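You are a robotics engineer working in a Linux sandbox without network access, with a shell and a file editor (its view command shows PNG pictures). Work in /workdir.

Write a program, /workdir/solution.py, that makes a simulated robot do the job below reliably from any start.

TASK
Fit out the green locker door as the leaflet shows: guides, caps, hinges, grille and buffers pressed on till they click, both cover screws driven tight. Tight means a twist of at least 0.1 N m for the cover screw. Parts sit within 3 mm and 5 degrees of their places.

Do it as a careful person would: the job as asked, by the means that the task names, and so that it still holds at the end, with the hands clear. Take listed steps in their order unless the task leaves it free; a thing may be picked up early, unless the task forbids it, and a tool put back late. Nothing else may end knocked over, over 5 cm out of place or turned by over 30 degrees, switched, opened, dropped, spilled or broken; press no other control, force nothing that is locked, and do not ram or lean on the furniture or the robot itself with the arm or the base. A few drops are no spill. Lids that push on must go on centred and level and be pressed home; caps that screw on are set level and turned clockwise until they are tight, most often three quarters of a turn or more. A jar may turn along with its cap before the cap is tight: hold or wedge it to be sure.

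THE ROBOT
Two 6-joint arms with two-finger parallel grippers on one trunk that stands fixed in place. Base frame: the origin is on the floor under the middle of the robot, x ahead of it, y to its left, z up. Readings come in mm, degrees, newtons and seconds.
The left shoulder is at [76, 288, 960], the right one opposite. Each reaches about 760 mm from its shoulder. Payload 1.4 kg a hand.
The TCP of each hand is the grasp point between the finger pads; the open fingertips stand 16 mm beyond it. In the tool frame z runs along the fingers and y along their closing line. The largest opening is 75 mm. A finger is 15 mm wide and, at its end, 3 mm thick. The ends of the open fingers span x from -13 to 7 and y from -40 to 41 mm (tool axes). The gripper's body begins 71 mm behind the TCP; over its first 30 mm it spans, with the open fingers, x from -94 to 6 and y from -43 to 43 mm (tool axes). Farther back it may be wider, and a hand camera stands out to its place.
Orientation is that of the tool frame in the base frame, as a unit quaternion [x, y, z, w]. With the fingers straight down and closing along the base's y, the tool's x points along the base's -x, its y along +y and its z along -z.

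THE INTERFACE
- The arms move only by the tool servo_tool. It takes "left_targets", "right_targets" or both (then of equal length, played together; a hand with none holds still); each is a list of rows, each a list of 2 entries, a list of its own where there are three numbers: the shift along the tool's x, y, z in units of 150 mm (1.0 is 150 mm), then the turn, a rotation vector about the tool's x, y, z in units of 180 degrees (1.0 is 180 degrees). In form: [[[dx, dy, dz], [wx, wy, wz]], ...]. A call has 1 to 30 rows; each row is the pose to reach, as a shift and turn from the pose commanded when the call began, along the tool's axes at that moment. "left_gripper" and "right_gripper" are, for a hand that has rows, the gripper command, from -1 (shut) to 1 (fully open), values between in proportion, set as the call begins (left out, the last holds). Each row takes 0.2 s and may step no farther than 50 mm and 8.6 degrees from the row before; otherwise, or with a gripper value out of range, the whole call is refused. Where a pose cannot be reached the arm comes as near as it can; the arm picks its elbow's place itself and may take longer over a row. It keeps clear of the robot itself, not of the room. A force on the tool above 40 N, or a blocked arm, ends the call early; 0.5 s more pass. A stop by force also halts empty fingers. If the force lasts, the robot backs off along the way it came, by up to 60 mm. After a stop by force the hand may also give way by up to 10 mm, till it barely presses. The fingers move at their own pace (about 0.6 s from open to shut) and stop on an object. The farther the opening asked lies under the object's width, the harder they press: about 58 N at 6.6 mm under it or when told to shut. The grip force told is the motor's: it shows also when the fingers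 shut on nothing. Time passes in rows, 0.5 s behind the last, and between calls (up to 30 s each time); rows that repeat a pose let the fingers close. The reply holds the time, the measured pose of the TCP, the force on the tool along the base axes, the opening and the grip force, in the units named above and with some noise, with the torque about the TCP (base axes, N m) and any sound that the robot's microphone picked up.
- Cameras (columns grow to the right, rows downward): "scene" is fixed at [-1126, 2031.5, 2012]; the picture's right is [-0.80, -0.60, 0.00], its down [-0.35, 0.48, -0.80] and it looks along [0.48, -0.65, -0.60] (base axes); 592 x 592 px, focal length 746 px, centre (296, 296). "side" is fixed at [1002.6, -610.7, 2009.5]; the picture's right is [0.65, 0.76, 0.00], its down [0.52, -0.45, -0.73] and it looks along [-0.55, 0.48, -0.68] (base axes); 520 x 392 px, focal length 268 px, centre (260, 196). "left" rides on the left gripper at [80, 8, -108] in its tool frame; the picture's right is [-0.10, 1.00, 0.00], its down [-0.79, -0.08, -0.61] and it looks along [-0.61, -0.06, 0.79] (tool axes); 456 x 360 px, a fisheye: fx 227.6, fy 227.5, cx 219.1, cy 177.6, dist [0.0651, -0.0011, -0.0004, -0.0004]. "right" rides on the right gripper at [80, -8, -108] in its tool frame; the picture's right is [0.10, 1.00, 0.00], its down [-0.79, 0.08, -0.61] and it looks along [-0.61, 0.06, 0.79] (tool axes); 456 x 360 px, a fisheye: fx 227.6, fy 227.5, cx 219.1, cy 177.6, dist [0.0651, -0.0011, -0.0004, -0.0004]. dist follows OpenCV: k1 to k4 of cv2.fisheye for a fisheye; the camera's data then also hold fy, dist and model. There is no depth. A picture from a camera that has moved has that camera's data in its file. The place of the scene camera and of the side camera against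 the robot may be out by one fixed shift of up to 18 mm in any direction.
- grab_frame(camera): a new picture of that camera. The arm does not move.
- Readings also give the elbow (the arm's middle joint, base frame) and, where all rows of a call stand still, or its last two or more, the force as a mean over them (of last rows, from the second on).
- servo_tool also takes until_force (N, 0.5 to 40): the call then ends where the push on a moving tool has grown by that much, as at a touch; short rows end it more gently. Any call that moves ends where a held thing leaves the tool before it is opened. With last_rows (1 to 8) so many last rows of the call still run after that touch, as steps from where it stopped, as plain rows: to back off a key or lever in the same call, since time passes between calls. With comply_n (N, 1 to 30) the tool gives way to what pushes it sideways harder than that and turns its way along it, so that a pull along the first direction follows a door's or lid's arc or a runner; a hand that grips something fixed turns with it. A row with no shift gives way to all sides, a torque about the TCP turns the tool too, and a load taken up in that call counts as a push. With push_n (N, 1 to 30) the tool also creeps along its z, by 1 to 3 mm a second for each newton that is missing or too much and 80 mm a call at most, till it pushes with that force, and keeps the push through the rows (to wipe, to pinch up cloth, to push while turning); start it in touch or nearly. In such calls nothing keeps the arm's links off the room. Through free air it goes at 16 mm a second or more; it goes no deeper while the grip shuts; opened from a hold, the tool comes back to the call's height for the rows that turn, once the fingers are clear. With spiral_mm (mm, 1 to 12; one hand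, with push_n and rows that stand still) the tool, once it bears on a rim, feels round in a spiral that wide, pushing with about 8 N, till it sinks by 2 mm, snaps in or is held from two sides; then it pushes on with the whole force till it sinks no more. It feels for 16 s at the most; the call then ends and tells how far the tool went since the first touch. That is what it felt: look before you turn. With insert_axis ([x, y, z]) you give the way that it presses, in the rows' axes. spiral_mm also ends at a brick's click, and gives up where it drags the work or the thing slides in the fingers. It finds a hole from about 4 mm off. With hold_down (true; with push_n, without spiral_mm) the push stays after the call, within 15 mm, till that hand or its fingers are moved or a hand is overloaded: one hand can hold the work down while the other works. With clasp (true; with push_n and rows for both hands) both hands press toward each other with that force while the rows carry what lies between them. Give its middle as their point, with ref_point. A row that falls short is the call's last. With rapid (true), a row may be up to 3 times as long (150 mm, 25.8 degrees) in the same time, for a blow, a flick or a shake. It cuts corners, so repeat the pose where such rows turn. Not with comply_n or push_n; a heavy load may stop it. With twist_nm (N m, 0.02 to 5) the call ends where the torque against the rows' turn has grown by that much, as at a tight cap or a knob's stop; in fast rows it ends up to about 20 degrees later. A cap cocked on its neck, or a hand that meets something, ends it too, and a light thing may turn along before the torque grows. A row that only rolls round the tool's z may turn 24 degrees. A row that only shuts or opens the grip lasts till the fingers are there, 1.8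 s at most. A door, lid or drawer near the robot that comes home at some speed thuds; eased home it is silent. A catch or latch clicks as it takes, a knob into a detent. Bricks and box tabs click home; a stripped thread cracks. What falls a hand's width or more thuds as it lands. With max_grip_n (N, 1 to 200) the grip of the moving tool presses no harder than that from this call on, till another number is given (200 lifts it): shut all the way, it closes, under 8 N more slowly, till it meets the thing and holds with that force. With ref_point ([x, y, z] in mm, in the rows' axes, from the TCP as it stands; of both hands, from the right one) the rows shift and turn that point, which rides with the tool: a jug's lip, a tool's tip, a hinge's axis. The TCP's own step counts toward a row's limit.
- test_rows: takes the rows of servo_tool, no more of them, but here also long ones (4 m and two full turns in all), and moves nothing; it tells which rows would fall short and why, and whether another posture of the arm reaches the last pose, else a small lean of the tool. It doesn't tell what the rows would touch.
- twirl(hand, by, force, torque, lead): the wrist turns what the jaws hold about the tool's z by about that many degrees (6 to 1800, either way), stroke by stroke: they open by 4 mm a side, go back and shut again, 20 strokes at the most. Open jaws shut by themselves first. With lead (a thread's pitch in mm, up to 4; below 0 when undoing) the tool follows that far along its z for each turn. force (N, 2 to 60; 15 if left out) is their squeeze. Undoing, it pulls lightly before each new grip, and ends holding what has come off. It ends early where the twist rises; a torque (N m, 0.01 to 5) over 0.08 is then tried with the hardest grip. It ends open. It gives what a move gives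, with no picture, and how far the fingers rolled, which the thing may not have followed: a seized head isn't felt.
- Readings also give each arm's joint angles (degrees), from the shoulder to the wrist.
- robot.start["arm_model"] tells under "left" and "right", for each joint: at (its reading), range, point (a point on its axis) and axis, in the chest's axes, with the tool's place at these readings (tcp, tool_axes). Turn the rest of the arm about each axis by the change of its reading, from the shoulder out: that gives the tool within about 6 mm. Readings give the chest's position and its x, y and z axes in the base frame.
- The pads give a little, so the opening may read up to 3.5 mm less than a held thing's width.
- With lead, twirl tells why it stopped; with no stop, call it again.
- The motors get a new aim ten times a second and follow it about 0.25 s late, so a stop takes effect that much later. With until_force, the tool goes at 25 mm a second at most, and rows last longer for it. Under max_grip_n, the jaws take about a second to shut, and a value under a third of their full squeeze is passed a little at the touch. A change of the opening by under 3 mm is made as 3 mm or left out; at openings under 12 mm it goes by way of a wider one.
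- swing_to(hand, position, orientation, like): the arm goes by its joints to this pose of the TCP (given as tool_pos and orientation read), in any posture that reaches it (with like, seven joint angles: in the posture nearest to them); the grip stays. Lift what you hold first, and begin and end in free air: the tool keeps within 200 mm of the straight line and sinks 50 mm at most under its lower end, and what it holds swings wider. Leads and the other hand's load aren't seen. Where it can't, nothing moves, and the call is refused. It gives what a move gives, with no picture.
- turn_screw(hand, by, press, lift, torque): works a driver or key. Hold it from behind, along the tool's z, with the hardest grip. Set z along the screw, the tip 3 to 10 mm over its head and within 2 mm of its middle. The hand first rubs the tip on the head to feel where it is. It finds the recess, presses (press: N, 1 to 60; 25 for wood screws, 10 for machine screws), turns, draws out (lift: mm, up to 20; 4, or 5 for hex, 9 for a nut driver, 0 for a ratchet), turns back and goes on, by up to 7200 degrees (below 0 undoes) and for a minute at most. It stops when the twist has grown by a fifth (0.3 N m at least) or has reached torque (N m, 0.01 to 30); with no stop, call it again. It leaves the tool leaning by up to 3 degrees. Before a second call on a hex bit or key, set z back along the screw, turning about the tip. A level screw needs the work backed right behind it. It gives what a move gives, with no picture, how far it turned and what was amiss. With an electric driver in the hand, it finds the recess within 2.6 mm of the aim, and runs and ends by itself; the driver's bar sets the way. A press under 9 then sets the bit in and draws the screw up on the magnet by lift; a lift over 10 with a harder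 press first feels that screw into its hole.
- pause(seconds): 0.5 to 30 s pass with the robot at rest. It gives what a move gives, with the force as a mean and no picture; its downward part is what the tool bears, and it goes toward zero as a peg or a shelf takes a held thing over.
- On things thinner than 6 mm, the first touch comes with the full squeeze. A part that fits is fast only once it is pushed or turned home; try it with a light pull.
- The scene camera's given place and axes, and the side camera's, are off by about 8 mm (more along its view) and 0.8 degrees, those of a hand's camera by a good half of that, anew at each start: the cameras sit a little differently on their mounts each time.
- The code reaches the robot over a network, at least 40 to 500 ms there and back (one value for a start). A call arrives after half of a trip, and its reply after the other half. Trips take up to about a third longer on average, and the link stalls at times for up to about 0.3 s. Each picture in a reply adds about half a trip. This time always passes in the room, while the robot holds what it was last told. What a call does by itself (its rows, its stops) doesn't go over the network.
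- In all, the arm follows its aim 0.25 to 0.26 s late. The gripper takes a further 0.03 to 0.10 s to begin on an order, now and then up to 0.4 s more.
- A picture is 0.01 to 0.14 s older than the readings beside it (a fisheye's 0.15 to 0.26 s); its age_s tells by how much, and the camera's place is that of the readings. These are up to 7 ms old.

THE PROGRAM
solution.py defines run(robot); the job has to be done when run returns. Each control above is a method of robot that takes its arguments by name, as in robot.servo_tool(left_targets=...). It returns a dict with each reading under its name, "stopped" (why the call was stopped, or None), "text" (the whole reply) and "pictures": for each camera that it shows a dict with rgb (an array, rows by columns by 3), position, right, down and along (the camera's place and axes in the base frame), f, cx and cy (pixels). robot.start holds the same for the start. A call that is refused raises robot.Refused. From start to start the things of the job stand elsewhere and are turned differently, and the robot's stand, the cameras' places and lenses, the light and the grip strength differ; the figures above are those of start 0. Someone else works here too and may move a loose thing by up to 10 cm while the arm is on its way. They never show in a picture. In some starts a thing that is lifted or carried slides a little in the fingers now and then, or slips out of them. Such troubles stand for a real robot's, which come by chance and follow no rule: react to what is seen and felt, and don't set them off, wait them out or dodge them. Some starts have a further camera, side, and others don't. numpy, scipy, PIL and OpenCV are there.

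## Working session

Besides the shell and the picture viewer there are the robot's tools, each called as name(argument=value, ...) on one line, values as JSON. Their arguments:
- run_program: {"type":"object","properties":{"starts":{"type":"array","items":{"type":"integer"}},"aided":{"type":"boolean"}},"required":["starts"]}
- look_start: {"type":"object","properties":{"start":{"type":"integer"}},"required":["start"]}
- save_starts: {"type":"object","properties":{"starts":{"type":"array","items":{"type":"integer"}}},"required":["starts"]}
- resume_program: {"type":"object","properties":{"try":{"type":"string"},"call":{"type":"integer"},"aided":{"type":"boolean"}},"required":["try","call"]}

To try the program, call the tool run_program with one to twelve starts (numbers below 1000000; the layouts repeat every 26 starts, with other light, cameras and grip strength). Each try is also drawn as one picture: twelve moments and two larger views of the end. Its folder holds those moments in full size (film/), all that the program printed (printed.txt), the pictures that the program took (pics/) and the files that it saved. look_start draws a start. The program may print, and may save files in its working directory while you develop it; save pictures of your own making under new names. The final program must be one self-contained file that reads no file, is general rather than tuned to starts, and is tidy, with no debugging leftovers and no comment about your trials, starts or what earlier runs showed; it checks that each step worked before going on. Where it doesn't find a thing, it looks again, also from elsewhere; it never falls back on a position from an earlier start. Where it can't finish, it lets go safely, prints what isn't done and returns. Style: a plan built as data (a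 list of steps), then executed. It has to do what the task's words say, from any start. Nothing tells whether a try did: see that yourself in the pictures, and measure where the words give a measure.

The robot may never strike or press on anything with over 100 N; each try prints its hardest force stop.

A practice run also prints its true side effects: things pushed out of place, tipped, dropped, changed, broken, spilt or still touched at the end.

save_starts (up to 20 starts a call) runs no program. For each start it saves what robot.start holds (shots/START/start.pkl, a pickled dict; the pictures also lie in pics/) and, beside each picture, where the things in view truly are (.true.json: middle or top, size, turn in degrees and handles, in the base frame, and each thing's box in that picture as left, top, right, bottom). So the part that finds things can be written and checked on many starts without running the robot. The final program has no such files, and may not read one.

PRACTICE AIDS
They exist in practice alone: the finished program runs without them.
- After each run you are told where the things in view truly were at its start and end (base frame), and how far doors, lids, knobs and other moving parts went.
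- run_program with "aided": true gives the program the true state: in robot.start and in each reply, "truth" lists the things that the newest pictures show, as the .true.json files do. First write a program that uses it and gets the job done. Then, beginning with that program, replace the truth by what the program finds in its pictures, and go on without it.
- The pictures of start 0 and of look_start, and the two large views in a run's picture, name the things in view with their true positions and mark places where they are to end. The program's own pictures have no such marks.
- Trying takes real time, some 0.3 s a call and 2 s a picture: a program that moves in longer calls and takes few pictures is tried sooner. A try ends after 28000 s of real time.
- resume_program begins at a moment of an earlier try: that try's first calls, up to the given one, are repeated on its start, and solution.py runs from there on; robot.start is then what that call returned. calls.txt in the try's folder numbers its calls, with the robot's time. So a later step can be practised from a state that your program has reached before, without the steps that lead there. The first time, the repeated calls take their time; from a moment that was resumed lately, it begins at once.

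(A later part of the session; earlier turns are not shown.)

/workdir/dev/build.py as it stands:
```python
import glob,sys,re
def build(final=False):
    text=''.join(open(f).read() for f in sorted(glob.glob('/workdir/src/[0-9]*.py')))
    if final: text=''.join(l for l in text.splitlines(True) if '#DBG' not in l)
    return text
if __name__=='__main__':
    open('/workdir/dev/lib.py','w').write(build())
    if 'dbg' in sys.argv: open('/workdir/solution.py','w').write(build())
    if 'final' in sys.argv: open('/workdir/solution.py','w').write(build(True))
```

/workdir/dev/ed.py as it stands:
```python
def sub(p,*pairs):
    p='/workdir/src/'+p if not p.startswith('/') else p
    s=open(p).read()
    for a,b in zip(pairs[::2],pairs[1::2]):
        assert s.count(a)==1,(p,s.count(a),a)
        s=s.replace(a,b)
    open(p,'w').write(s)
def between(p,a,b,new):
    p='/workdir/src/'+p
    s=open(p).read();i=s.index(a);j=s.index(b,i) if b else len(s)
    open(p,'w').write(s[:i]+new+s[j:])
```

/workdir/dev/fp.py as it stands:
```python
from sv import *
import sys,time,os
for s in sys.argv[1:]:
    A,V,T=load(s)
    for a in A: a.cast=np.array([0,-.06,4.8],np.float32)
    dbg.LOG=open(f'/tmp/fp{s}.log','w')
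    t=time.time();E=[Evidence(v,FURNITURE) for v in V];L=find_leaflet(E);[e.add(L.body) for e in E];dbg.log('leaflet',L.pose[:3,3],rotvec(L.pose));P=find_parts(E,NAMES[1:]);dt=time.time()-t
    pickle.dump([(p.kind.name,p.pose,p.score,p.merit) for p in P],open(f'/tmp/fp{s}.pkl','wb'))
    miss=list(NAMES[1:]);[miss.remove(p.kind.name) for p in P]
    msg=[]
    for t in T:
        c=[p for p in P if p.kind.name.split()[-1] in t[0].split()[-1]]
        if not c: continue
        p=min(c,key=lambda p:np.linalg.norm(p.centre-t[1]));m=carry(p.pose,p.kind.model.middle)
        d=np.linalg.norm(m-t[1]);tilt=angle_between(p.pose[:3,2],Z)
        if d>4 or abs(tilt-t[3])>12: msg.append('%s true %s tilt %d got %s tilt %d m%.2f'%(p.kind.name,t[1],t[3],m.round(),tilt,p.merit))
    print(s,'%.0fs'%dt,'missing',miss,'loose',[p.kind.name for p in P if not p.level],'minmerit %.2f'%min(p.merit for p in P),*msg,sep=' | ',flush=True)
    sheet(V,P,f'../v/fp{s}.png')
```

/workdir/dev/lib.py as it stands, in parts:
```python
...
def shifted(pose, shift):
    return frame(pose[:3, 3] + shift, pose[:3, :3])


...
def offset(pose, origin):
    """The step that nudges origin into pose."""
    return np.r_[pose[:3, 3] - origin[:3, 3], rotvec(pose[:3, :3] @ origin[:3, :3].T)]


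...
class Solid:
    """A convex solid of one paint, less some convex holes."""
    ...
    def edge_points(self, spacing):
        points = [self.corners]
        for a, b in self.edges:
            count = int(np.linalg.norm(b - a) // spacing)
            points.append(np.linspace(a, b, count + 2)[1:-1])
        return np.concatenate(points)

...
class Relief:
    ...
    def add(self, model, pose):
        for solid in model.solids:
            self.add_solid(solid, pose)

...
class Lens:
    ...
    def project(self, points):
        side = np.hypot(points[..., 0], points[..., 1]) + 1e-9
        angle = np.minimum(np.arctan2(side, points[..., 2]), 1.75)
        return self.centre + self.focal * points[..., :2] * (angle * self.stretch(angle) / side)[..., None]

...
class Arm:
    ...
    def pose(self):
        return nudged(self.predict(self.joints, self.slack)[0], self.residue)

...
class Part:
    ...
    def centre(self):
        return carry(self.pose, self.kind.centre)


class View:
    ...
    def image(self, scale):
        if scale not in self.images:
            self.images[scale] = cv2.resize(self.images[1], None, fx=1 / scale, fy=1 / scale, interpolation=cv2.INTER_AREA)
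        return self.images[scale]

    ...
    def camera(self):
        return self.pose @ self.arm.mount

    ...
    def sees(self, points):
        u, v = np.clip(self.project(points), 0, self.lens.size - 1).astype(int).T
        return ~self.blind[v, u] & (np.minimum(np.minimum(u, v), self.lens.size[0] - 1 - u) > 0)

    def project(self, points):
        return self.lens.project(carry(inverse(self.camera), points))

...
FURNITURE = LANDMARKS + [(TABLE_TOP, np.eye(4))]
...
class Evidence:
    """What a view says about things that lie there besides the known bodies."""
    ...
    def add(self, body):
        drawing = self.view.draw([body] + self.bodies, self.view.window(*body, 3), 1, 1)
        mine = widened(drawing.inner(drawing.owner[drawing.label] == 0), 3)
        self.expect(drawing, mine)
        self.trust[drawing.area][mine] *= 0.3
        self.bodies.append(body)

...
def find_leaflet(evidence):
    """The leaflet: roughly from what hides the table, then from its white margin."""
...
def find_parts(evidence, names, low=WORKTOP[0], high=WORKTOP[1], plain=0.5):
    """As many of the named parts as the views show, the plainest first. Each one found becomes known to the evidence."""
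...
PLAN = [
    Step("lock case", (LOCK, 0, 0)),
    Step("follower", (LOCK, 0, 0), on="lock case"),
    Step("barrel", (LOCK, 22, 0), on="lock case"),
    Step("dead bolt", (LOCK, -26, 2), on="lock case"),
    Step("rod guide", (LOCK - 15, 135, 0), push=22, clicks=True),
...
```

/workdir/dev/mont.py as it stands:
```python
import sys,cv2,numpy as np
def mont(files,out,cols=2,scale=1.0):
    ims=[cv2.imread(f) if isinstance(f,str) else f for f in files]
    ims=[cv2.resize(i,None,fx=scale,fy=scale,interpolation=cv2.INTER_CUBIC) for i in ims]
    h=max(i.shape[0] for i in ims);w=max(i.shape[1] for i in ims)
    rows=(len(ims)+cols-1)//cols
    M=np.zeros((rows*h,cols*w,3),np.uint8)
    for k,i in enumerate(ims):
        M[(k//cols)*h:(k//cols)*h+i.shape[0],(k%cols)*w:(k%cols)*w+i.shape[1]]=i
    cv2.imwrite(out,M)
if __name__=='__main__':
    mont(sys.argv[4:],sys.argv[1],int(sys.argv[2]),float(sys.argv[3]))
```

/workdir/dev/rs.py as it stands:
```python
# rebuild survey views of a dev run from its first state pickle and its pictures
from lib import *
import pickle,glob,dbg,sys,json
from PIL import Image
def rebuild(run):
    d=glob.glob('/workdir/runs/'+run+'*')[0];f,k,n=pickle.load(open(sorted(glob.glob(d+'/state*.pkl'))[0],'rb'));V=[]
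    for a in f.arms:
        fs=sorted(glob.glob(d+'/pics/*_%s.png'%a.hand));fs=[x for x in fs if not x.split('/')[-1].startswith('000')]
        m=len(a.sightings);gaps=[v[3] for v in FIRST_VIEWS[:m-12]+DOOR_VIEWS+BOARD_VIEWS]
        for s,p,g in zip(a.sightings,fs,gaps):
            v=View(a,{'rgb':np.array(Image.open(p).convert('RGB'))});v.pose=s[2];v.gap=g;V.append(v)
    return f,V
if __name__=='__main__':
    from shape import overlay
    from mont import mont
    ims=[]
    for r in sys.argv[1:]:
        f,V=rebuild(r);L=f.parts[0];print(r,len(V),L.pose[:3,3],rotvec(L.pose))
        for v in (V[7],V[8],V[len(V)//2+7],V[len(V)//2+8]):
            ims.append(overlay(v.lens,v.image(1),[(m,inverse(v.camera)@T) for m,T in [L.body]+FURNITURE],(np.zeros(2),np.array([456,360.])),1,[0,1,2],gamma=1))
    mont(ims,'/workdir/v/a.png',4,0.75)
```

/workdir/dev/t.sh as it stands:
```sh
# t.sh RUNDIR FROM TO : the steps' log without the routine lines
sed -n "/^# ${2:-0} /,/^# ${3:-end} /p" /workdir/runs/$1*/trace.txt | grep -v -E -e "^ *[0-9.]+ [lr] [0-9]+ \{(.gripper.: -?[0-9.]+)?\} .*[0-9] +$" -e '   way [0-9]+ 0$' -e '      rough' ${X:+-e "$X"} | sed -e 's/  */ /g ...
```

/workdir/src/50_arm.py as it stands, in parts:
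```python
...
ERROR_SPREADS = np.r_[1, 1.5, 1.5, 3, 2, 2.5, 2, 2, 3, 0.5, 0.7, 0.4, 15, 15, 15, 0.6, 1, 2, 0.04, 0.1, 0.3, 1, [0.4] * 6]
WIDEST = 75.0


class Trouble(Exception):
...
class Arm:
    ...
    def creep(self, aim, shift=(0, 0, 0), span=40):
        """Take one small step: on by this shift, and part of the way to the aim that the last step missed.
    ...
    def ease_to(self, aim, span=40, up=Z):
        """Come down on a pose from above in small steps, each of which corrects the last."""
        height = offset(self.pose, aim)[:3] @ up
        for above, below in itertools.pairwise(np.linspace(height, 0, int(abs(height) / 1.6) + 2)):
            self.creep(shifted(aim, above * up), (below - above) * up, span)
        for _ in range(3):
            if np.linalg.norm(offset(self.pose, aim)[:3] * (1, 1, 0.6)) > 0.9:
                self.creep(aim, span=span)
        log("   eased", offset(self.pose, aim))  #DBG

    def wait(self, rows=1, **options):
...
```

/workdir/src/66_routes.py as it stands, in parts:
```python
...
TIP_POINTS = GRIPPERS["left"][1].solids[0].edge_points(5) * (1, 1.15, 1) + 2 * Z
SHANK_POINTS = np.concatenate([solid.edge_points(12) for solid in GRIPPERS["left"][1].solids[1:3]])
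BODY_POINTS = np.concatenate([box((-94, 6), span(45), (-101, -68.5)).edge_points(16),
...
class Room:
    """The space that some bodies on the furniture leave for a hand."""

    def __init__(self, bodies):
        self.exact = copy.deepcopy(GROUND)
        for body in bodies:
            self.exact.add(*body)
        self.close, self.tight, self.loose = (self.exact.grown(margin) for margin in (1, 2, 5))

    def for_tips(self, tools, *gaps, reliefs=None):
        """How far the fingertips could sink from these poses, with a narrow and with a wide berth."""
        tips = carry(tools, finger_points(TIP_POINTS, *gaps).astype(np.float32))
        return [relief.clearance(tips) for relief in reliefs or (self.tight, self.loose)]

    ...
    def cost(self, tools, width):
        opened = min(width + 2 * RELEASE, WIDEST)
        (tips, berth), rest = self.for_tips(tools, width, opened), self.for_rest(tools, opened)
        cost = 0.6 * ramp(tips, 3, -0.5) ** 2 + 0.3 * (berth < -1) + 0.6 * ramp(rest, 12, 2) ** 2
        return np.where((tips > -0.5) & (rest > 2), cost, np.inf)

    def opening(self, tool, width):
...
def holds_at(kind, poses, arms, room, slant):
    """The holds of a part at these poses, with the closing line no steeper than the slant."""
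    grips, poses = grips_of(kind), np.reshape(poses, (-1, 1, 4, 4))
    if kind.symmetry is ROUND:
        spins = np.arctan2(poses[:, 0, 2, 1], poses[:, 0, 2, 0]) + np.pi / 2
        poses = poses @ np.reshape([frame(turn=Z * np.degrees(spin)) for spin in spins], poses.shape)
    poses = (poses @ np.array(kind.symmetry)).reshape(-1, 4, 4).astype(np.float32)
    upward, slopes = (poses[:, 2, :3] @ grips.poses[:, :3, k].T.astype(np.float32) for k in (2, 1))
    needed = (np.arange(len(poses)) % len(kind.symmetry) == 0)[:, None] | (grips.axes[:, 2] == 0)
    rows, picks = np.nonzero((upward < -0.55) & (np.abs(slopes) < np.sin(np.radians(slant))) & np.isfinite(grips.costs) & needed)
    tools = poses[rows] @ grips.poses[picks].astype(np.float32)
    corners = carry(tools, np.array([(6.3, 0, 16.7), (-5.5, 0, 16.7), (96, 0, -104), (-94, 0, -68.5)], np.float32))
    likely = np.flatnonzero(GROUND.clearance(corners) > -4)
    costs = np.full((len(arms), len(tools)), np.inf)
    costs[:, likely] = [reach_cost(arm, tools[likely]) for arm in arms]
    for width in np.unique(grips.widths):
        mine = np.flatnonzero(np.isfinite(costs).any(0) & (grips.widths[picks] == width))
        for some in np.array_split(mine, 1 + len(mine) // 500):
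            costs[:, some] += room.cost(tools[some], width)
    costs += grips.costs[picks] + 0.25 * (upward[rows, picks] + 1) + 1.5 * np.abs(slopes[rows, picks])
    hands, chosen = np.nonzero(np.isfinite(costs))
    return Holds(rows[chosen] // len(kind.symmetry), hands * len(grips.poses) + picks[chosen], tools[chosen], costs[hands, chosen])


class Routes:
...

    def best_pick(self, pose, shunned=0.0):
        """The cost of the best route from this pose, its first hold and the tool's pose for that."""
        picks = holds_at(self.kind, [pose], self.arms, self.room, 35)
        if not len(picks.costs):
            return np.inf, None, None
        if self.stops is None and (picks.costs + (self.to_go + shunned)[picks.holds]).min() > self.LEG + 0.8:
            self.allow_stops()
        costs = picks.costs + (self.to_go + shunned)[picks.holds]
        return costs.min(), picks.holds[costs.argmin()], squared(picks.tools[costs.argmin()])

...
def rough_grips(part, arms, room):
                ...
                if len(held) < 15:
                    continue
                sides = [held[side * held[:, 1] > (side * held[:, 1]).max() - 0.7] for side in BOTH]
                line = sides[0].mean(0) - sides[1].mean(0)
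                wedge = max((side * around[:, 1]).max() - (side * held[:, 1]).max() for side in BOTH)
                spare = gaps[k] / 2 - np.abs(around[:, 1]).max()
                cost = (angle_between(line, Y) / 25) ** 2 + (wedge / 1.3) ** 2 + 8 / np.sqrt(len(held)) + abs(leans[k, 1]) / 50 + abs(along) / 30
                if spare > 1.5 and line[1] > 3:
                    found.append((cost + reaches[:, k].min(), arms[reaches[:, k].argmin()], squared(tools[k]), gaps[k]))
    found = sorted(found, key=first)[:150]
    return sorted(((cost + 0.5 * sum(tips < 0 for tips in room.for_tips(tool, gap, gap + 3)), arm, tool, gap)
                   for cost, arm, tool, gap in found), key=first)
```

```bash
cd /workdir
sed -n '1,/^# 13/p' runs/025_start15/trace.txt | grep -E '^found|hinge' | cut -c1-150; cat dev/sv.py; cd dev; cat > f4.py <<'E'
from rs import *
from mont import mont
f,V=rebuild(sys.argv[1]);p=np.array(eval(sys.argv[2]),float);ims=[]
V=sorted([v for v in V if v.sees(p[None])[0]],key=lambda v:np.linalg.norm(v.camera[:3,3]-p))[:6]
for v in V:
    u,w=v.project(p).astype(int);im=cv2.copyMakeBorder(v.image(1).astype(np.uint8),50,50,50,50,0)[w:w+100,u:u+100,::-1];ims.append(cv2.resize(im,None,fx=3,fy=3,interpolation=cv2.INTER_CUBIC));print(np.linalg.norm(v.camera[:3,3]-p))
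mont(ims,'/workdir/v/a.png',3,1)
E
python f4.py 025_start15 161,-360,0
```

```text
found stiffener [-162.    5.    5.] 1285/1.63/1.44 True
found lock case [-140.  245.    5.] 929/1.29/1.83 True
found grille [  69. -331.    8.] 336/0.91/1.46 True
      rough hinge [ -15 -247    0] 0.73
    hinge [ -12. -245.   12.] True 329/1.28/1.45 t0 359/1.29/1.53 t3 232/1.31/1.06 t93 207/1.04/0.76 t173 120/0.79/0.60 t15 114/0.82/0.59 t175
found hinge [ -12. -245.   12.] 329/1.28/1.45 True
      rough hinge [ 180 -148    0] 0.47
    hinge [ 183. -133.    3.] False 82/0.12/0.77 t166 82/0.12/0.77 t166 81/0.13/0.87 t9 81/0.53/0.96 t20 76/0.38/0.90 t159 27/-0.84/0.59 t168
      rough hinge [ 186 -115    0] 0.48
    hinge [ 184. -131.    1.] False 85/0.15/0.77 t172 85/0.15/0.77 t172 83/0.48/0.91 t158 75/0.49/0.82 t4 66/0.11/0.71 t3 21/-1.32/0.63 t171
found follower [-71. 254.  12.] 149/0.68/1.59 True
found barrel [-21. 283.  14.] 117/0.79/1.71 True
found push cap [  51. -219.    8.] 83/0.77/1.70 True
found latch rod [-33. 344.  15.] 198/0.39/1.31 True
      rough hinge [192 -82   0] 0.41
    hinge [ 180. -126.   -2.] True 105/0.22/0.98 t142 93/0.07/0.75 t175 81/0.41/0.96 t157 77/0.12/0.76 t8 77/0.41/0.61 t6 52/-0.61/0.78 t176
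      rough hinge [198 -49   0] 0.34
    hinge [190. -90.   2.] False 74/0.47/0.92 t27 74/0.47/0.92 t27 67/0.18/0.72 t153 62/0.34/0.72 t165 57/0.05/0.71 t17 12/-0.82/0.32 t156
      rough hinge [204 -16   0] 0.29
    hinge [202. -59.  -3.] True 60/0.36/0.67 t133 59/0.37/0.61 t144 56/0.34/0.47 t167 54/0.49/0.58 t42 38/0.17/0.65 t45 17/0.34/0.29 t147
found dead bolt [ 67. 274.   8.] 156/1.08/1.76 True
found push cap [ 139. -213.    8.] 55/0.44/1.72 True
found buffer [ 111. -230.    4.] 67/0.39/1.48 False
found lock cover [-175. -350.   25.] 807/1.53/1.35 True
found screwdriver [ -45. -402.   13.] 233/0.54/0.99 True
found latch rod [194. -79. -10.] 136/0.30/1.14 True
      rough hinge [210  29   0] 0.25
    hinge [218.  45.   0.] True 57/0.27/0.62 t157 56/0.31/0.53 t160 38/0.43/0.72 t75 37/0.28/0.48 t20 30/0.48/0.42 t16 10/-0.01/0.17 t151
      rough hinge [-192  254    0] 0.24
      rough hinge [219  74   0] 0.25
    hinge [218.  40.   0.] True 59/0.30/0.67 t157 58/0.34/0.52 t161 48/0.32/0.59 t81 43/0.32/0.49 t16 32/0.49/0.40 t16 7/-0.05/0.13 t155
      rough hinge [225 107   0] 0.26
    hinge [222. 100.   2.] False 64/0.38/0.74 t35 64/0.38/0.74 t35 64/0.32/0.75 t146 62/0.34/0.75 t127 61/0.32/0.66 t145 49/0.40/0.52 t31
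      rough hinge [231 140   0] 0.23
    hinge [222. 102.   0.] True 48/0.14/0.71 t109 55/0.36/0.72 t149 54/0.30/0.68 t151 52/0.29/0.70 t25 52/0.40/0.72 t143 45/0.49/0.62 t26
      rough hinge [234 173   0] 0.20
    hinge [249. 206.  -1.] True 48/0.29/0.74 t149 50/0.43/0.63 t168 47/0.36/0.70 t136 31/0.53/0.55 t13 30/0.28/0.51 t12 13/0.45/0.19 t160
found rod guide [-193.  251.    8.] 186/1.06/1.86 True
found buffer [134.  42.   7.] 46/0.14/1.44 True
      rough hinge [-120  359    0] 0.23
    hinge [-127.  359.   27.] True 18/-0.15/0.31 t79 20/-0.14/0.32 t80 6/-0.28/0.22 t81 -16/-0.63/0.24 t103 -23/-0.78/0.23 t102 -24/-0.67/0.09 t82
      rough hinge [240 206   0] 0.21
    hinge [251. 201.  -3.] True 44/0.30/0.66 t133 49/0.42/0.73 t150 48/0.43/0.62 t168 34/0.22/0.69 t22 31/0.43/0.40 t34 8/0.12/0.26 t147
      rough hinge [  3 395   0] 0.18
    hinge [ 12. 391.   8.] False 141/0.53/1.76 t5 141/0.53/1.76 t5 74/-0.18/0.81 t70 3/-0.60/0.69 t172 -2/-0.63/0.69 t174 -68/-1.03/0.30 t7
found hinge [ 12. 391.   8.] 141/0.53/1.76 False
found cover screw [-131.  359.    9.] 23/0.64/0.83 False
from lib import *
import pickle,glob,dbg
dbg.LOG=open('/dev/stdout','w')
RUNS=sorted(glob.glob('/workdir/runs/02[12]_*'))
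def load(d):
    if not d.startswith('/'): d=[r for r in sorted(glob.glob('/workdir/runs/*')) if r.endswith('start'+d) and glob.glob(r+'/survey.pkl')][-1] if d.isdigit() else '/workdir/runs/'+d
    A,V,T=pickle.load(open(d+'/survey.pkl','rb'))
    for v in V: v.images={1:v.images[1].astype(np.float32)};v.__dict__.pop('blind',None)
    rods=sorted([t['centre'] for t in T if 'latch rod' in t['name']],key=lambda c:c[1])
    kit=np.array([np.round((rods[0][0]-5-35)/50)*50+35,np.round((rods[0][1]-345-30)/50)*50+30,752])
    U={}
    for t in T: U[(t['name'],tuple(np.round(t['centre'])))]=t
    return A,V,[(t['name'],np.array(t['centre'])-kit,t['yaw'],t['tilt']) for t in U.values()]
def ortho(V,z,cell=1.5):
    g=np.moveaxis(np.mgrid[300:-320:-cell,560:-560:-cell],0,-1);P=np.dstack([g,np.full(g.shape[:2],z)])
    best=np.zeros(g.shape[:2]);im=np.zeros(g.shape[:2]+(3,),np.float32)
    for v in V:
        px=v.project(P).astype(np.float32);ok=cv2.remap((~v.blind).astype(np.float32),px,None,0)
        d=P-v.camera[:3,3];w=ok*np.abs(d[...,2])/np.linalg.norm(d,axis=-1)**3
        s=w>best;im[s]=cv2.remap(v.image(1),px,None,cv2.INTER_CUBIC)[s];best=np.maximum(best,w)
    return np.clip(im,0,255).astype(np.uint8)[:,:,::-1].copy()
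def crops(V,c,r=40,n=4,size=260):
    out=[]
    for v in sorted(V,key=lambda v:np.linalg.norm(v.camera[:3,3]-c)):
        p=v.project(np.array(c,float));
        if not(5<p[0]<450 and 5<p[1]<270) or v.blind[int(p[1]),int(p[0])]: continue
        h=r*228/np.linalg.norm(v.camera[:3,3]-c);s=size/2/h
        M=np.array([[-s,0,size/2+s*p[0]],[0,-s,size/2+s*p[1]]])
        out.append(np.clip(cv2.warpAffine(v.image(1),M,(size,size),flags=cv2.INTER_CUBIC),0,255).astype(np.uint8)[:,:,::-1].copy())
        if len(out)==n: break
    while len(out)<n: out.append(np.zeros((size,size,3),np.uint8))
    return out
NAMES=['leaflet','screwdriver','lock case','barrel','follower','dead bolt','lock cover','grille','stiffener']+2*['rod guide','latch rod','cover screw','hinge','push cap','buffer']
from shape import overlay
def sheet(V,parts,out,n=2,size=150):
    from mont import mont
    ims=[]
    for p in parts:
        if p.kind.name in('leaflet',): continue
        W=sorted([v for v in V if v.sees(p.centre[None])[0]],key=lambda v:np.linalg.norm(v.camera[:3,3]-p.centre))[:n]
        for v in W:
            eye=inverse(v.camera);c=v.project(p.centre);h=max(16,p.kind.model.radius*1.2*228/np.linalg.norm(v.camera[:3,3]-p.centre))
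            im=overlay(v.lens,v.image(1),[(m,eye@T) for m,T in [p.body]+FURNITURE],(c-h,c+h),max(1,int(round(size/2/h))),[0],gamma=1)
            ims.append(cv2.resize(im,(size,size)))
        ims+=[np.zeros((size,size,3),np.uint8)]*(n-len(W))
    mont(ims,out,10,1)
298.7026015324268
308.8474443172491
374.9177928261265
480.8522355912471
528.6999923530786
539.1487793576749
```

View /workdir/v/a.png

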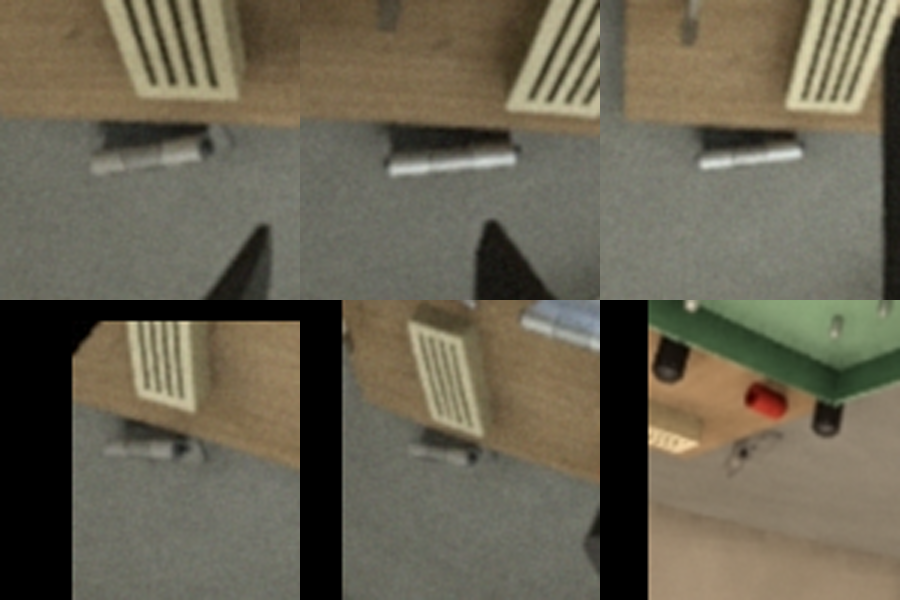

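```bash
cd /workdir/dev; python build.py; cat > fq.py <<'E'
from rs import *
import time
for r in sys.argv[1:]:
    f,V=rebuild(r);dbg.LOG=open('/tmp/fq%s.log'%r,'w');t=time.time()
    E=[Evidence(v,FURNITURE) for v in V];L=find_leaflet(E);[e.add(L.body) for e in E]
    P=find_parts(E,["screwdriver"] + [s.name for s in PLAN if s.action == "fit"])
    print(r,'%.0fs'%(time.time()-t),L.pose[:2,3],len(P),' | '.join('%s %s %.2f'%(p.kind.name,p.centre.round(),p.merit) for p in P if p.merit<1.3 or p.kind.name=='hinge'),flush=True)
E
mkdir -p /tmp/libA; cp lib.py sv.py rs.py fq.py fp.py /tmp/libA/; cd /tmp/libA; mkdir -p /tmp/v; export OMP_NUM_THREADS=1 PYTHONPATH=/workdir/dev
(python fq.py 025_start15 025_start12 025_start9 025_start4; python fp.py 26 27 29 47) > /tmp/fa.txt 2>&1 &
(python fp.py 48 33 46 36 45 41 38 63) > /tmp/fb.txt 2>&1 &
cd /workdir; for r in 025_start9 025_start12 025_start4 025_start15; do awk '/^# [0-9]/{if(n)printf "%s:%d/%d ",n,c,s; n=$2$4$5;c=0;s=0} /push_n.: [35].0\}/{c++} /spiral_mm/{s++} END{print n,c,s}' runs/$r/trace.txt; done; X='look|eased|hinge \[' W=130 sh dev/t.sh 025_start4 14 16 | head -90
```

```text
0lockcase:1/0 1followercall:1/0 2barrelcall:3/1 3deadbolt:16/6 4rodguide:1/0 5rodguide:1/0 6latchrod:3/0 7latchrod:2/0 8lockcover:1/0 9coverscrew:0/0 10coverscrew:0/0 11coverscrew 0 0
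0lockcase:1/0 1followercall:1/0 2barrelcall:6/2 3deadbolt:1/0 4rodguide:3/0 5rodguide:1/0 6latchrod:1/0 7latchrod:1/0 8lockcover:2/0 9coverscrew:0/0 10coverscrew:0/0 11coverscrew:0/0 12coverscrew 0 0
13grillecall:2/1 14hingecall:14/5 15hingecall:4/0 16stiffenercall:7/3 17pushcap:1/0 18pushcap:1/0 19buffercall:1/0 20buffercall 1 0
13grillecall:3/0 14hingecall:2/0 15hingecall:0/0 16stiffenercall:3/1 17pushcap:1/0 18pushcap:1/0 19buffercall:8/3 20buffercall 1 0

# 14 fit hinge call 171 real 331 cpu 97
 fetch 0.5 [-74.7 -244.7 12.2] r p0 pad2 pitch44 sl0
 recheck True 225/1.41/1.40 [-1.3 -0.1 -0.2 -0. 0. -0.1] 103/1.21/0.47 98/1.23/0.53 148/1.23/0.61 p11
 deliver 0 [75.7 108. 2.8]
 inhand False 128/0.63/1.10 [1.2 0.1 -0.8 0.5 -2.8 0.3] 127/0.63/1.07 [1.8 0.1 -0.9 0.5 -3.2 0.5] p12
 381.2 r 10 {5.0} [87.7 107.2 26.6] F [-6. -1.5 8.5] g57.1 
 383.4 r 8 {22.0} [90.4 105.4 21. ] F [-8. 0.5 23.3] g57.1 
 height [3.2 -2.8 -4.9 -0.7 -3.1 -0.5]
 385.6 r 8 {30.0} [91.1 105. 16.9] F [-20.5 -5.8 30.6] g57.1 
 387.0 r 4 {1.0} [91.1 107.4 24. ] F [-4. 0.1 1.9] g57.1 
 height [3.9 -0.9 -1.9 -0.5 -3.3 0.1]
 inspect True False 181/1.35/1.01 [0.3 0.4 0.5 0.1 2.5 -0.2] 190/1.40/0.92 [-1.2 0.4 5. 0. -2.4 -0.5] p13
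 MISHAP no fingertip reaches the hinge
 fetch 0.8 [86.9 108.4 14.5] r p0 pad3 pitch45 sl0
 recheck True 171/1.36/1.01 [-0.9 0.1 0.9 0.3 3. 0.4] 125/1.19/0.93 99/1.32/0.56 153/1.31/0.88 p14
 deliver 0 [75.7 108. 2.8]
 inhand False 97/0.58/0.81 [1. 0.3 0.3 0.6 -2.7 -0.2] 49/0.20/0.60 [-3.7 0. -1.8 0.3 3.1 -0. ] p15
 419.2 r 10 {5.0} [85.3 108.2 21.8] F [-8. -5.4 8.4] g57.1 
 421.4 r 8 {22.0} [88.1 105.3 14.8] F [-8.9 -1.4 24.2] g56.9 
 height [4.4 -3. -8.5 -1.3 -3.3 -1. ]
 423.6 r 8 {30.0} [88.3 105.5 12.9] F [-13.5 -5.3 31.6] g56.9 
 425.0 r 4 {1.0} [88.4 107.7 19.6] F [-2.6 0.3 2.7] g56.9 
 height [4.8 -0.4 -3.7 -0.6 -3.3 -0.6]
 inspect True False 169/1.33/1.01 [0.3 0.5 0.6 -0.1 2. 0.1] 168/1.38/0.83 [-0.5 0.2 4.8 -0.9 -4. -0.8] p16
 MISHAP no fingertip reaches the hinge
 fetch 0.9 [87. 108.6 14.5] r p0 pad1 pitch45 sl0
 recheck True 174/1.33/0.99 [-1. -0.1 1. -0.1 2.5 0. ] 130/1.20/0.84 106/1.32/0.55 155/1.28/0.80 p17
 deliver 0 [75.7 108. 2.8]
 inhand False 106/0.53/0.99 [1. -0.5 -0.7 -0.7 -4.5 1.3] 114/0.51/1.09 [0.2 -0.6 -0.4 -0.5 -5.5 1.6] p18
 458.3 r 10 {5.0} [91.6 107.9 27.2] F [0.1 2.4 7.4] g56.2 
 460.5 r 8 {22.0} [92.3 106.2 22.9] F [-7.5 0.8 23.2] g56.2 
 height [2.8 -1.8 3.6 -0.1 -4.7 -0. ]
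 461.9 r 4 {1.0} [92.4 107.1 27.3] F [0.4 2.8 1.9] g56.2 
 height [3. -0.9 8. 0.2 -4.7 0.2]
 height [3. 0.5 9.3 0.1 -5. 0.2]
 inhand False 112/0.87/0.65 [-1.4 -0.1 0.6 0.5 0.5 1.7] 127/0.82/0.89 [-6.1 -0.2 2.4 0.1 1.2 -0. ] p19
 473.3 r 10 {5.0} [89.9 107.6 26.7] F [5.3 4.2 7.6] g56.2 
 475.5 r 8 {22.0} [90. 106.9 21.9] F [-7.1 -2.7 22. ] g56.2 
 height [3.8 -1.1 2.5 -0.6 -1.2 1.1]
 476.9 r 4 {1.0} [89.6 109.1 25.8] F [-13.6 -7.2 2.2] g56.2 
 height [3.2 1.3 6.5 0.2 -0.8 1.3]
 height [4. 0.5 6.9 0.2 -0.9 1.3]
 inhand False 144/0.94/1.08 [-0.6 0. 0.4 -0.3 1.1 -1.4] 148/0.92/1.13 [-1.2 0.1 0.7 -0.5 0.2 -1.6] p20
 484.8 r 10 {5.0} [90.9 107.7 26.9] F [-0.9 1. 8.4] g56.2 
 487.0 r 8 {22.0} [91.5 106.9 24.6] F [-6.4 -0.9 23.6] g56.2 
 height [0.2 -1.1 7. -0.7 1.3 -0.6]
 508.6 r 10 {22.0, spiral_mm: 8} [89.6 106.1 25.7] F [-4.3 -0.8 11.1] g56.2 right hand out of reach, approached as far as the arm 
 height [-1.6 -1.6 7.9 -2.8 0.6 -3.8]
 509.9 r 4 {1.0} [89.3 106. 26.6] F [3.5 4. 3.3] g56.2 
 height [-1.9 -1.6 8.8 -2.7 0.6 -3.9]
 height [-2.4 1. 9.5 -2.7 0.3 -3.7]
 inhand False 124/0.98/0.79 [-1.4 -0. 0.6 0.5 1.9 0.7] 126/0.96/0.95 [-3.7 0.1 1.2 0.1 2.9 -0.3] p21
 518.7 r 10 {5.0} [90.8 108.4 25.6] F [-12.8 -6.5 8.1] g56.2 
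 520.9 r 8 {22.0} [90.7 108.1 21.6] F [-10.2 -4.1 23.7] g56.2 
 height [0.5 -0.4 3.7 -1.1 2.1 1.1]
 522.3 r 4 {1.0} [90.5 108.6 26.2] F [-14.4 -7.5 2.2] g56.2 
 height [0.3 0.3 8.3 -0.8 2.3 1.1]
 height [0.4 1.5 9.2 -0.7 2.1 1.3]
 inhand False 116/0.95/0.83 [-1.3 -0.1 0.7 -0.1 2. 0.1] 107/0.72/0.81 [-0.6 0.1 -0.6 -0.6 -7.9 -1. ] p22
 530.5 r 10 {5.0} [91.7 108.6 27.9] F [-0.2 0.6 7.4] g56.2 
 532.7 r 8 {22.0} [91.9 107.2 24.1] F [-15.4 -6. 22.8] g56.2 
 height [1.6 -0.8 6. -0.7 1.3 -0.8]
 549.5 r 10 {22.0, spiral_mm: 8} [89. 108.4 25.3] F [0.9 6.4 11.1] g56.2 right hand out of reach, approached as far as the arm can
 height [-1.6 0.1 7.4 -4.5 2.2 -3.6]
 550.9 r 4 {1.0} [88.6 109.4 25.5] F [-3.3 3.4 5.2] g56.2 
 height [-2. 1.2 7.6 -4.1 2.4 -3.3]
 height [-2. 4.3 9.4 -3.9 2.1 -3.1]
 inhand False 90/0.81/0.52 [-1. 0.2 0.7 -0.1 1.1 -0.5] 100/0.79/0.66 [-3.4 0.4 1.4 -0.5 1. -1.8] p23
 563.6 r 10 {5.0} [90.5 109.1 26.3] F [0.6 1.5 8.2] g56.2 
 565.8 r 8 {22.0} [91. 107. 22.5] F [-12.1 -4.1 23.5] g56.2 
 height [1.4 -1.2 4.2 -2. -0. -0.2]
 567.2 r 4 {1.0} [90.9 108.8 27. ] F [-3.3 -0.2 1.8] g56.2 
 height [1.3 0.6 8.7 -1.4 0. 0.2]
 height [0.8 1.2 9.3 -1.5 0. 0.3]
 inhand False 107/0.90/0.73 [-1.4 0. 0.3 -0. 0.3 0.5] 124/0.85/0.97 [-5.2 -0.1 1.4 -0.3 -0.1 -0.9] p24
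 576.8 r 10 {5.0} [90.4 106.2 25.1] F [-9.2 -4.6 8.7] g56.2 
 579.0 r 8 {22.0} [90.7 104.7 21.3] F [-11.3 -1.9 22.8] g56.2 
 height [2.9 -2.9 2.7 -0. -0.3 -0.1]
 595.7 r 10 {22.0, spiral_mm: 4} [82. 112.6 23.4] F [-0.6 -2.8 8.9] g56.2 the right tool went since the first touch: [-4.6, 3.4, 2
 height [-3.7 6.5 3.5 2. -7.4 -4.9]
 597.1 r 4 {1.0} [81.1 112.4 24.6] F [2.8 0.2 6.1] g56.2 
 height [-4.7 6.2 4.7 1.8 -6.9 -4.8]
 height [-2.1 5.6 8.6 1.9 -7.6 -5.1]
 MISHAP the hinge did not find its seat
 deliver None None
 any place 1.0
 inhand True 99/1.48/0.46 [0.6 0.3 0.9 -0.5 -4.3 0.6] 123/1.46/0.64 [-5. 2. 0.6 -2.6 -13.1 -0.4] p25
 613.6 r 7 {2.0} [-24. -20.3 22.3] F [0.1 0.4 2.1] g56.2 
 fetch 0.7 [-6. -22.6 14.3] r p0 pad2 pitch44 sl0
```

```bash
cd /workdir; export PYTHONPATH=/workdir/dev; cat > /tmp/e1.py <<'E'
from ed import sub, between
sub('66_routes.py',
'''SHANK_POINTS = np.concatenate([solid.edge_points(12) for solid in GRIPPERS["left"][1].solids[1:3]])''',
'''HEEL = Solid([(x, y, z) for x, z in ((-48, -29.5), (-58, -39), (-94, -49), (-94, -68), (-48, -68)) for y in (0, 21)])
SHANK_POINTS = np.concatenate([solid.edge_points(12) for solid in (*GRIPPERS["left"][1].solids[1:3], HEEL)])''',
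'''    """The space that some bodies on the furniture leave for a hand."""

    def __init__(self, bodies):
        self.exact = copy.deepcopy(GROUND)
''','''    """The space that some bodies on the furniture leave for a hand, and the hand's poses that have led to mishaps."""

    def __init__(self, bodies, shunned=()):
        self.exact, self.shunned = copy.deepcopy(GROUND), list(shunned)
''',
'''        return np.where((tips > -0.5) & (rest > 2), cost, np.inf)
''','''        return np.where((tips > -0.5) & (rest > 2), cost + self.wariness(tools), np.inf)

    def wariness(self, tools):
        return sum(np.exp(-(((tools - pose) / (0.3, 0.3, 0.3, 15)) ** 2).sum((-2, -1))) for pose in self.shunned)
''',
'''    def best_pick(self, pose, shunned=0.0):''','''    def best_pick(self, pose):''',
'''(picks.costs + (self.to_go + shunned)[picks.holds]).min()''','''(picks.costs + self.to_go[picks.holds]).min()''',
'''        costs = picks.costs + (self.to_go + shunned)[picks.holds]''','''        costs = picks.costs + self.to_go[picks.holds]''',
'''                    found.append((cost + reaches[:, k].min(), arms''','''                    found.append((cost + reaches[:, k].min() + room.wariness(tools[k]), arms''',
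'''(96, 0, -104), (-94, 0, -68.5)]''','''(96, 0, -104), (-94, 0, -49)]''')
sub('50_arm.py',
'''        """Come down on a pose from above in small steps, each of which corrects the last."""
        height = offset(self.pose, aim)[:3] @ up
        for above, below in itertools.pairwise(np.linspace(height, 0, int(abs(height) / 1.6) + 2)):
            self.creep(shifted(aim, above * up), (below - above) * up, span)
        for _ in range(3):
            if np.linalg.norm(offset(self.pose, aim)[:3] * (1, 1, 0.6)) > 0.9:
                self.creep(aim, span=span)
        log("   eased", offset(self.pose, aim))  #DBG
''','''        """Come down on a pose in small steps, each of which corrects the last. Gives the height at which it ends."""
        height = offset(self.pose, aim)[:3] @ up
        for above, below in itertools.pairwise(np.linspace(height, 0, int(abs(height) / 1.6) + 2)):
            if self.force[2] < TOUCH:
                self.creep(shifted(aim, above * up), (below - above) * up, span)
        for _ in range(3):
            if self.force[2] < TOUCH and np.linalg.norm(offset(self.pose, aim)[:3] * (1, 1, 0.6)) > 0.9:
                self.creep(aim, span=span)
        log("   eased", offset(self.pose, aim), "TOUCH" * int(self.force[2] >= TOUCH))  #DBG
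        return offset(self.pose, aim)[2]
''',
'''WIDEST = 75.0
''','''WIDEST = 75.0
TOUCH = 13.0
''')
E
python /tmp/e1.py; sleep 200; cat /tmp/fa.txt /tmp/fb.txt
```

```text
Traceback (most recent call last):
  File "/tmp/libA/fq.py", line 1, in <module>
    from rs import *
  File "/tmp/libA/rs.py", line 2, in <module>
    from lib import *
  File "/tmp/libA/lib.py", line 7, in <module>
    import cv2
ModuleNotFoundError: No module named 'cv2'
Traceback (most recent call last):
  File "/tmp/libA/fp.py", line 1, in <module>
    from sv import *
  File "/tmp/libA/sv.py", line 1, in <module>
    from lib import *
  File "/tmp/libA/lib.py", line 7, in <module>
    import cv2
ModuleNotFoundError: No module named 'cv2'
Traceback (most recent call last):
  File "/tmp/libA/fp.py", line 1, in <module>
    from sv import *
  File "/tmp/libA/sv.py", line 1, in <module>
    from lib import *
  File "/tmp/libA/lib.py", line 7, in <module>
    import cv2
ModuleNotFoundError: No module named 'cv2'
```

```bash
cd /tmp/libA; export OMP_NUM_THREADS=1 PYTHONPATH=$PYTHONPATH:/workdir/dev; echo $PYTHONPATH
(python fq.py 025_start15 025_start12 025_start9 025_start4; python fp.py 26 27 29 47) > /tmp/fa.txt 2>&1 &
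(python fp.py 48 33 46 36 45 41 38 63) > /tmp/fb.txt 2>&1 &
sleep 5; cat /tmp/fa.txt /tmp/fb.txt; cd /workdir; X='look|eased|height|^    [a-z ]* \[' W=130 sh dev/t.sh 025_start15 19 20 | head -70
```

```text
# 19 fit buffer call 472 real 980 cpu 383
 fetch 3.8 [133.6 42.4 6.9] r p0 pad4 pitch44 sl0
 recheck False 15/0.40/1.76 [-0.3 -1.1 -0.1 -0. 0. -0.2] 16/0.42/1.88 p30
 MISHAP the buffer does not lie as it did
found buffer [136. 42. 7.] 89/0.60/1.62 True
 fetch 4.0 [136.4 42. 7. ] r p0 pad4 pitch40 sl0
 recheck True 23/0.57/1.68 [-0.9 -0.4 -0.1 0. -0. -0.3] p31
 deliver None [-151.7 79.5 6.9]
 inhand False 18/-0.34/1.53 [-0.8 0.6 0.7 -1.9 -1.8 -0.3] 19/-0.15/1.76 [-2.2 1.8 0.7 -2.4 -2.8 -0.2] p32
1180.5 r 7 {2.0} [-157.6 82.5 16.6] F [0.4 -0.6 6.2] g10.6 
 fetch 1.6 [-163.1 87.7 6.7] l p1 pad4 pitch54 sl0
 recheck True 33/0.77/1.67 [1.8 1.6 -0.2 -0. -0. 0.4] p33
 deliver 0 [-92. 103. 2.8]
 inhand False 7/0.37/0.64 [0. -0. 0.1 0.4 -0.7 -0.1] 8/0.66/1.28 [-1.1 -1. -6.2 -4.2 2.8 -0.9] p34
1234.0 l 10 {5.0} [-84.9 109.8 37.1] F [-5.7 3.3 10.1] g10.1 
1236.5 l 8 {20.0} [-86.2 111.1 35.4] F [2.3 0.5 20. ] g12.4 
1238.2 l 4 {1.0} [-85.1 112.1 36.1] F [1.9 -1.2 2.7] g12.4 
 inhand False 7/0.59/0.89 [0.4 0.5 -1.2 -0.7 0.2 -0.5] 10/0.65/1.47 [0.8 0.6 -4.3 0.2 -0.6 -0.8] p35
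1249.2 l 10 {5.0} [-85.1 109.1 31.6] F [-1.8 0.7 7.2] g12.4 
1251.7 l 8 {20.0} [-84.9 108.9 29.8] F [3. 0. 20.1] g12.4 
1254.1 l 8 {30.0} [-87.9 109.8 24.4] F [-4.8 3.5 29.9] g12.4 
1255.7 l 4 {1.0} [-85.5 108.8 32.6] F [9.3 -1.6 0.6] g12.4 
 inhand False 9/0.68/1.07 [0. -0. -0.8 0.1 -0.1 -0.3] 10/0.76/1.46 [-0.1 -0.3 -3.7 -0.2 0.4 -0.2] p36
1266.6 l 10 {5.0} [-85.3 109.6 31.2] F [6.2 0.4 6.3] g12.4 
1269.1 l 8 {20.0} [-85.1 109.1 29.5] F [2.7 1.4 19.9] g12.4 
1286.1 l 10 {20.0, spiral_mm: 4} [-81.3 107.4 46.4] F [6.5 2. 11.1] g12.4 the left tool went since the first touch: [3.3, 0.3, 15.
1287.8 l 4 {1.0} [-81.3 107.4 46.3] F [8.5 1.2 4.8] g12.4 
 inhand False 9/0.68/1.37 [0.1 0. -0.7 0.2 -0.1 -0.3] 10/0.44/1.45 [1.2 1.9 -1.8 5.6 -3.3 -0.5] p37
1301.1 l 10 {5.0} [-85.7 109.6 32.7] F [-2.9 1. 6.6] g12.4 
1303.5 l 8 {20.0} [-85.9 108.2 31.9] F [1.3 1.4 19.5] g12.4 
1306.0 l 8 {30.0} [-88.3 109. 26.8] F [-4.8 4.5 29.4] g12.4 
1307.6 l 4 {1.0} [-86.3 108.3 34.8] F [9.1 -1.1 -1.8] g12.4 
 inhand False 10/0.73/1.41 [0. 0. -0.6 0.3 -0. -0.2] 10/0.73/1.53 [0.1 0.2 -2.7 1.1 -0.3 0.1] p38
1320.0 l 10 {5.0} [-85.5 110.3 31.4] F [0.9 -0.2 6.9] g12.4 
1322.5 l 8 {20.0} [-85.6 109. 30.4] F [2.3 2. 20.4] g12.4 
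1339.6 l 10 {20.0, spiral_mm: 4} [-86. 108.4 45. ] F [-6.7 3.3 11.5] g12.4 the left tool went since the first touch: [0.6, -0.1, 1
1341.2 l 4 {1.0} [-85.8 108.6 45.7] F [-3.1 2.2 3.7] g12.4 
 inhand False 10/0.73/1.49 [0.1 0.1 -0.6 0.5 -0.2 -0. ] 11/0.68/1.65 [0.3 0.6 -1.9 2.1 -0.7 0.2] p39
1358.1 l 10 {5.0} [-85.1 110.5 33.6] F [-7.7 3. 8.1] g12.4 
1360.6 l 8 {20.0} [-85.6 108.9 33.4] F [1.3 2.2 20.8] g12.4 
1362.3 l 4 {1.0} [-85.7 109. 36.2] F [1.1 1.5 2.4] g12.4 
 inhand False 10/0.69/1.51 [0.1 0.1 -0.5 0.5 -0.2 -0.1] 10/0.72/1.57 [-0. 0. -2.1 0.5 0. -0. ] p40
1373.2 l 10 {5.0} [-86.5 109.8 31.6] F [-4.6 3.5 10.9] g12.4 
1375.8 l 8 {20.0} [-86.1 109.3 31.1] F [2.7 1.4 20.3] g12.4 
1392.9 l 10 {20.0, spiral_mm: 4} [-83. 113.8 45.2] F [-7.6 0.7 11.5] g12.4 the left tool went since the first touch: [1.8, 1.7, 13
1394.5 l 4 {1.0} [-83. 113.7 46.4] F [5.3 -4. 4.4] g12.4 
 MISHAP the buffer did not find its seat
 deliver None None
 any place 0.9
 inhand False 11/0.65/1.61 [0.1 0. -0.1 0.1 -0.3 -0.1] 11/0.65/1.59 [0.1 -0. -0.4 0.1 -0.4 -0.2] p41
1410.8 l 7 {2.0} [-158.6 394.4 26.7] F [1.1 1.1 5.5] g12.4 
 fetch 0.5 [-168.4 391.6 11.1] l p1 pad1 pitch0 sl0
 recheck True 36/0.93/1.66 [-0.5 -0.4 -0. 0. -0. -0. ] p42
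 deliver 0 [-92. 103. 2.8]
 inhand False 10/0.73/1.01 [0.2 -0.4 -0.1 0.5 1.3 -0.1] 12/0.80/1.18 [1.7 -1.9 -3.6 0.7 2.4 0.5] p43
1448.5 l 10 {5.0} [-92.6 103.4 26. ] F [0.8 -1.1 8.4] g12.7 
1451.0 l 8 {20.0} [-93.3 104. 22.7] F [3.2 -2.9 22.2] g12.7 heard: snap
1452.8 l 4 {1.0} [-92.7 103.7 25.1] F [6.1 -5. 3.9] g12.7 
 inspect True True 33/0.82/1.82 [-0.1 -0.1 0. 0.2 0.2 0. ] 31/0.64/1.72 [-1.7 1.1 3.4 1.1 0.7 0. ] p44
# 20 fit buffer call 638 real 1254 cpu 404
```

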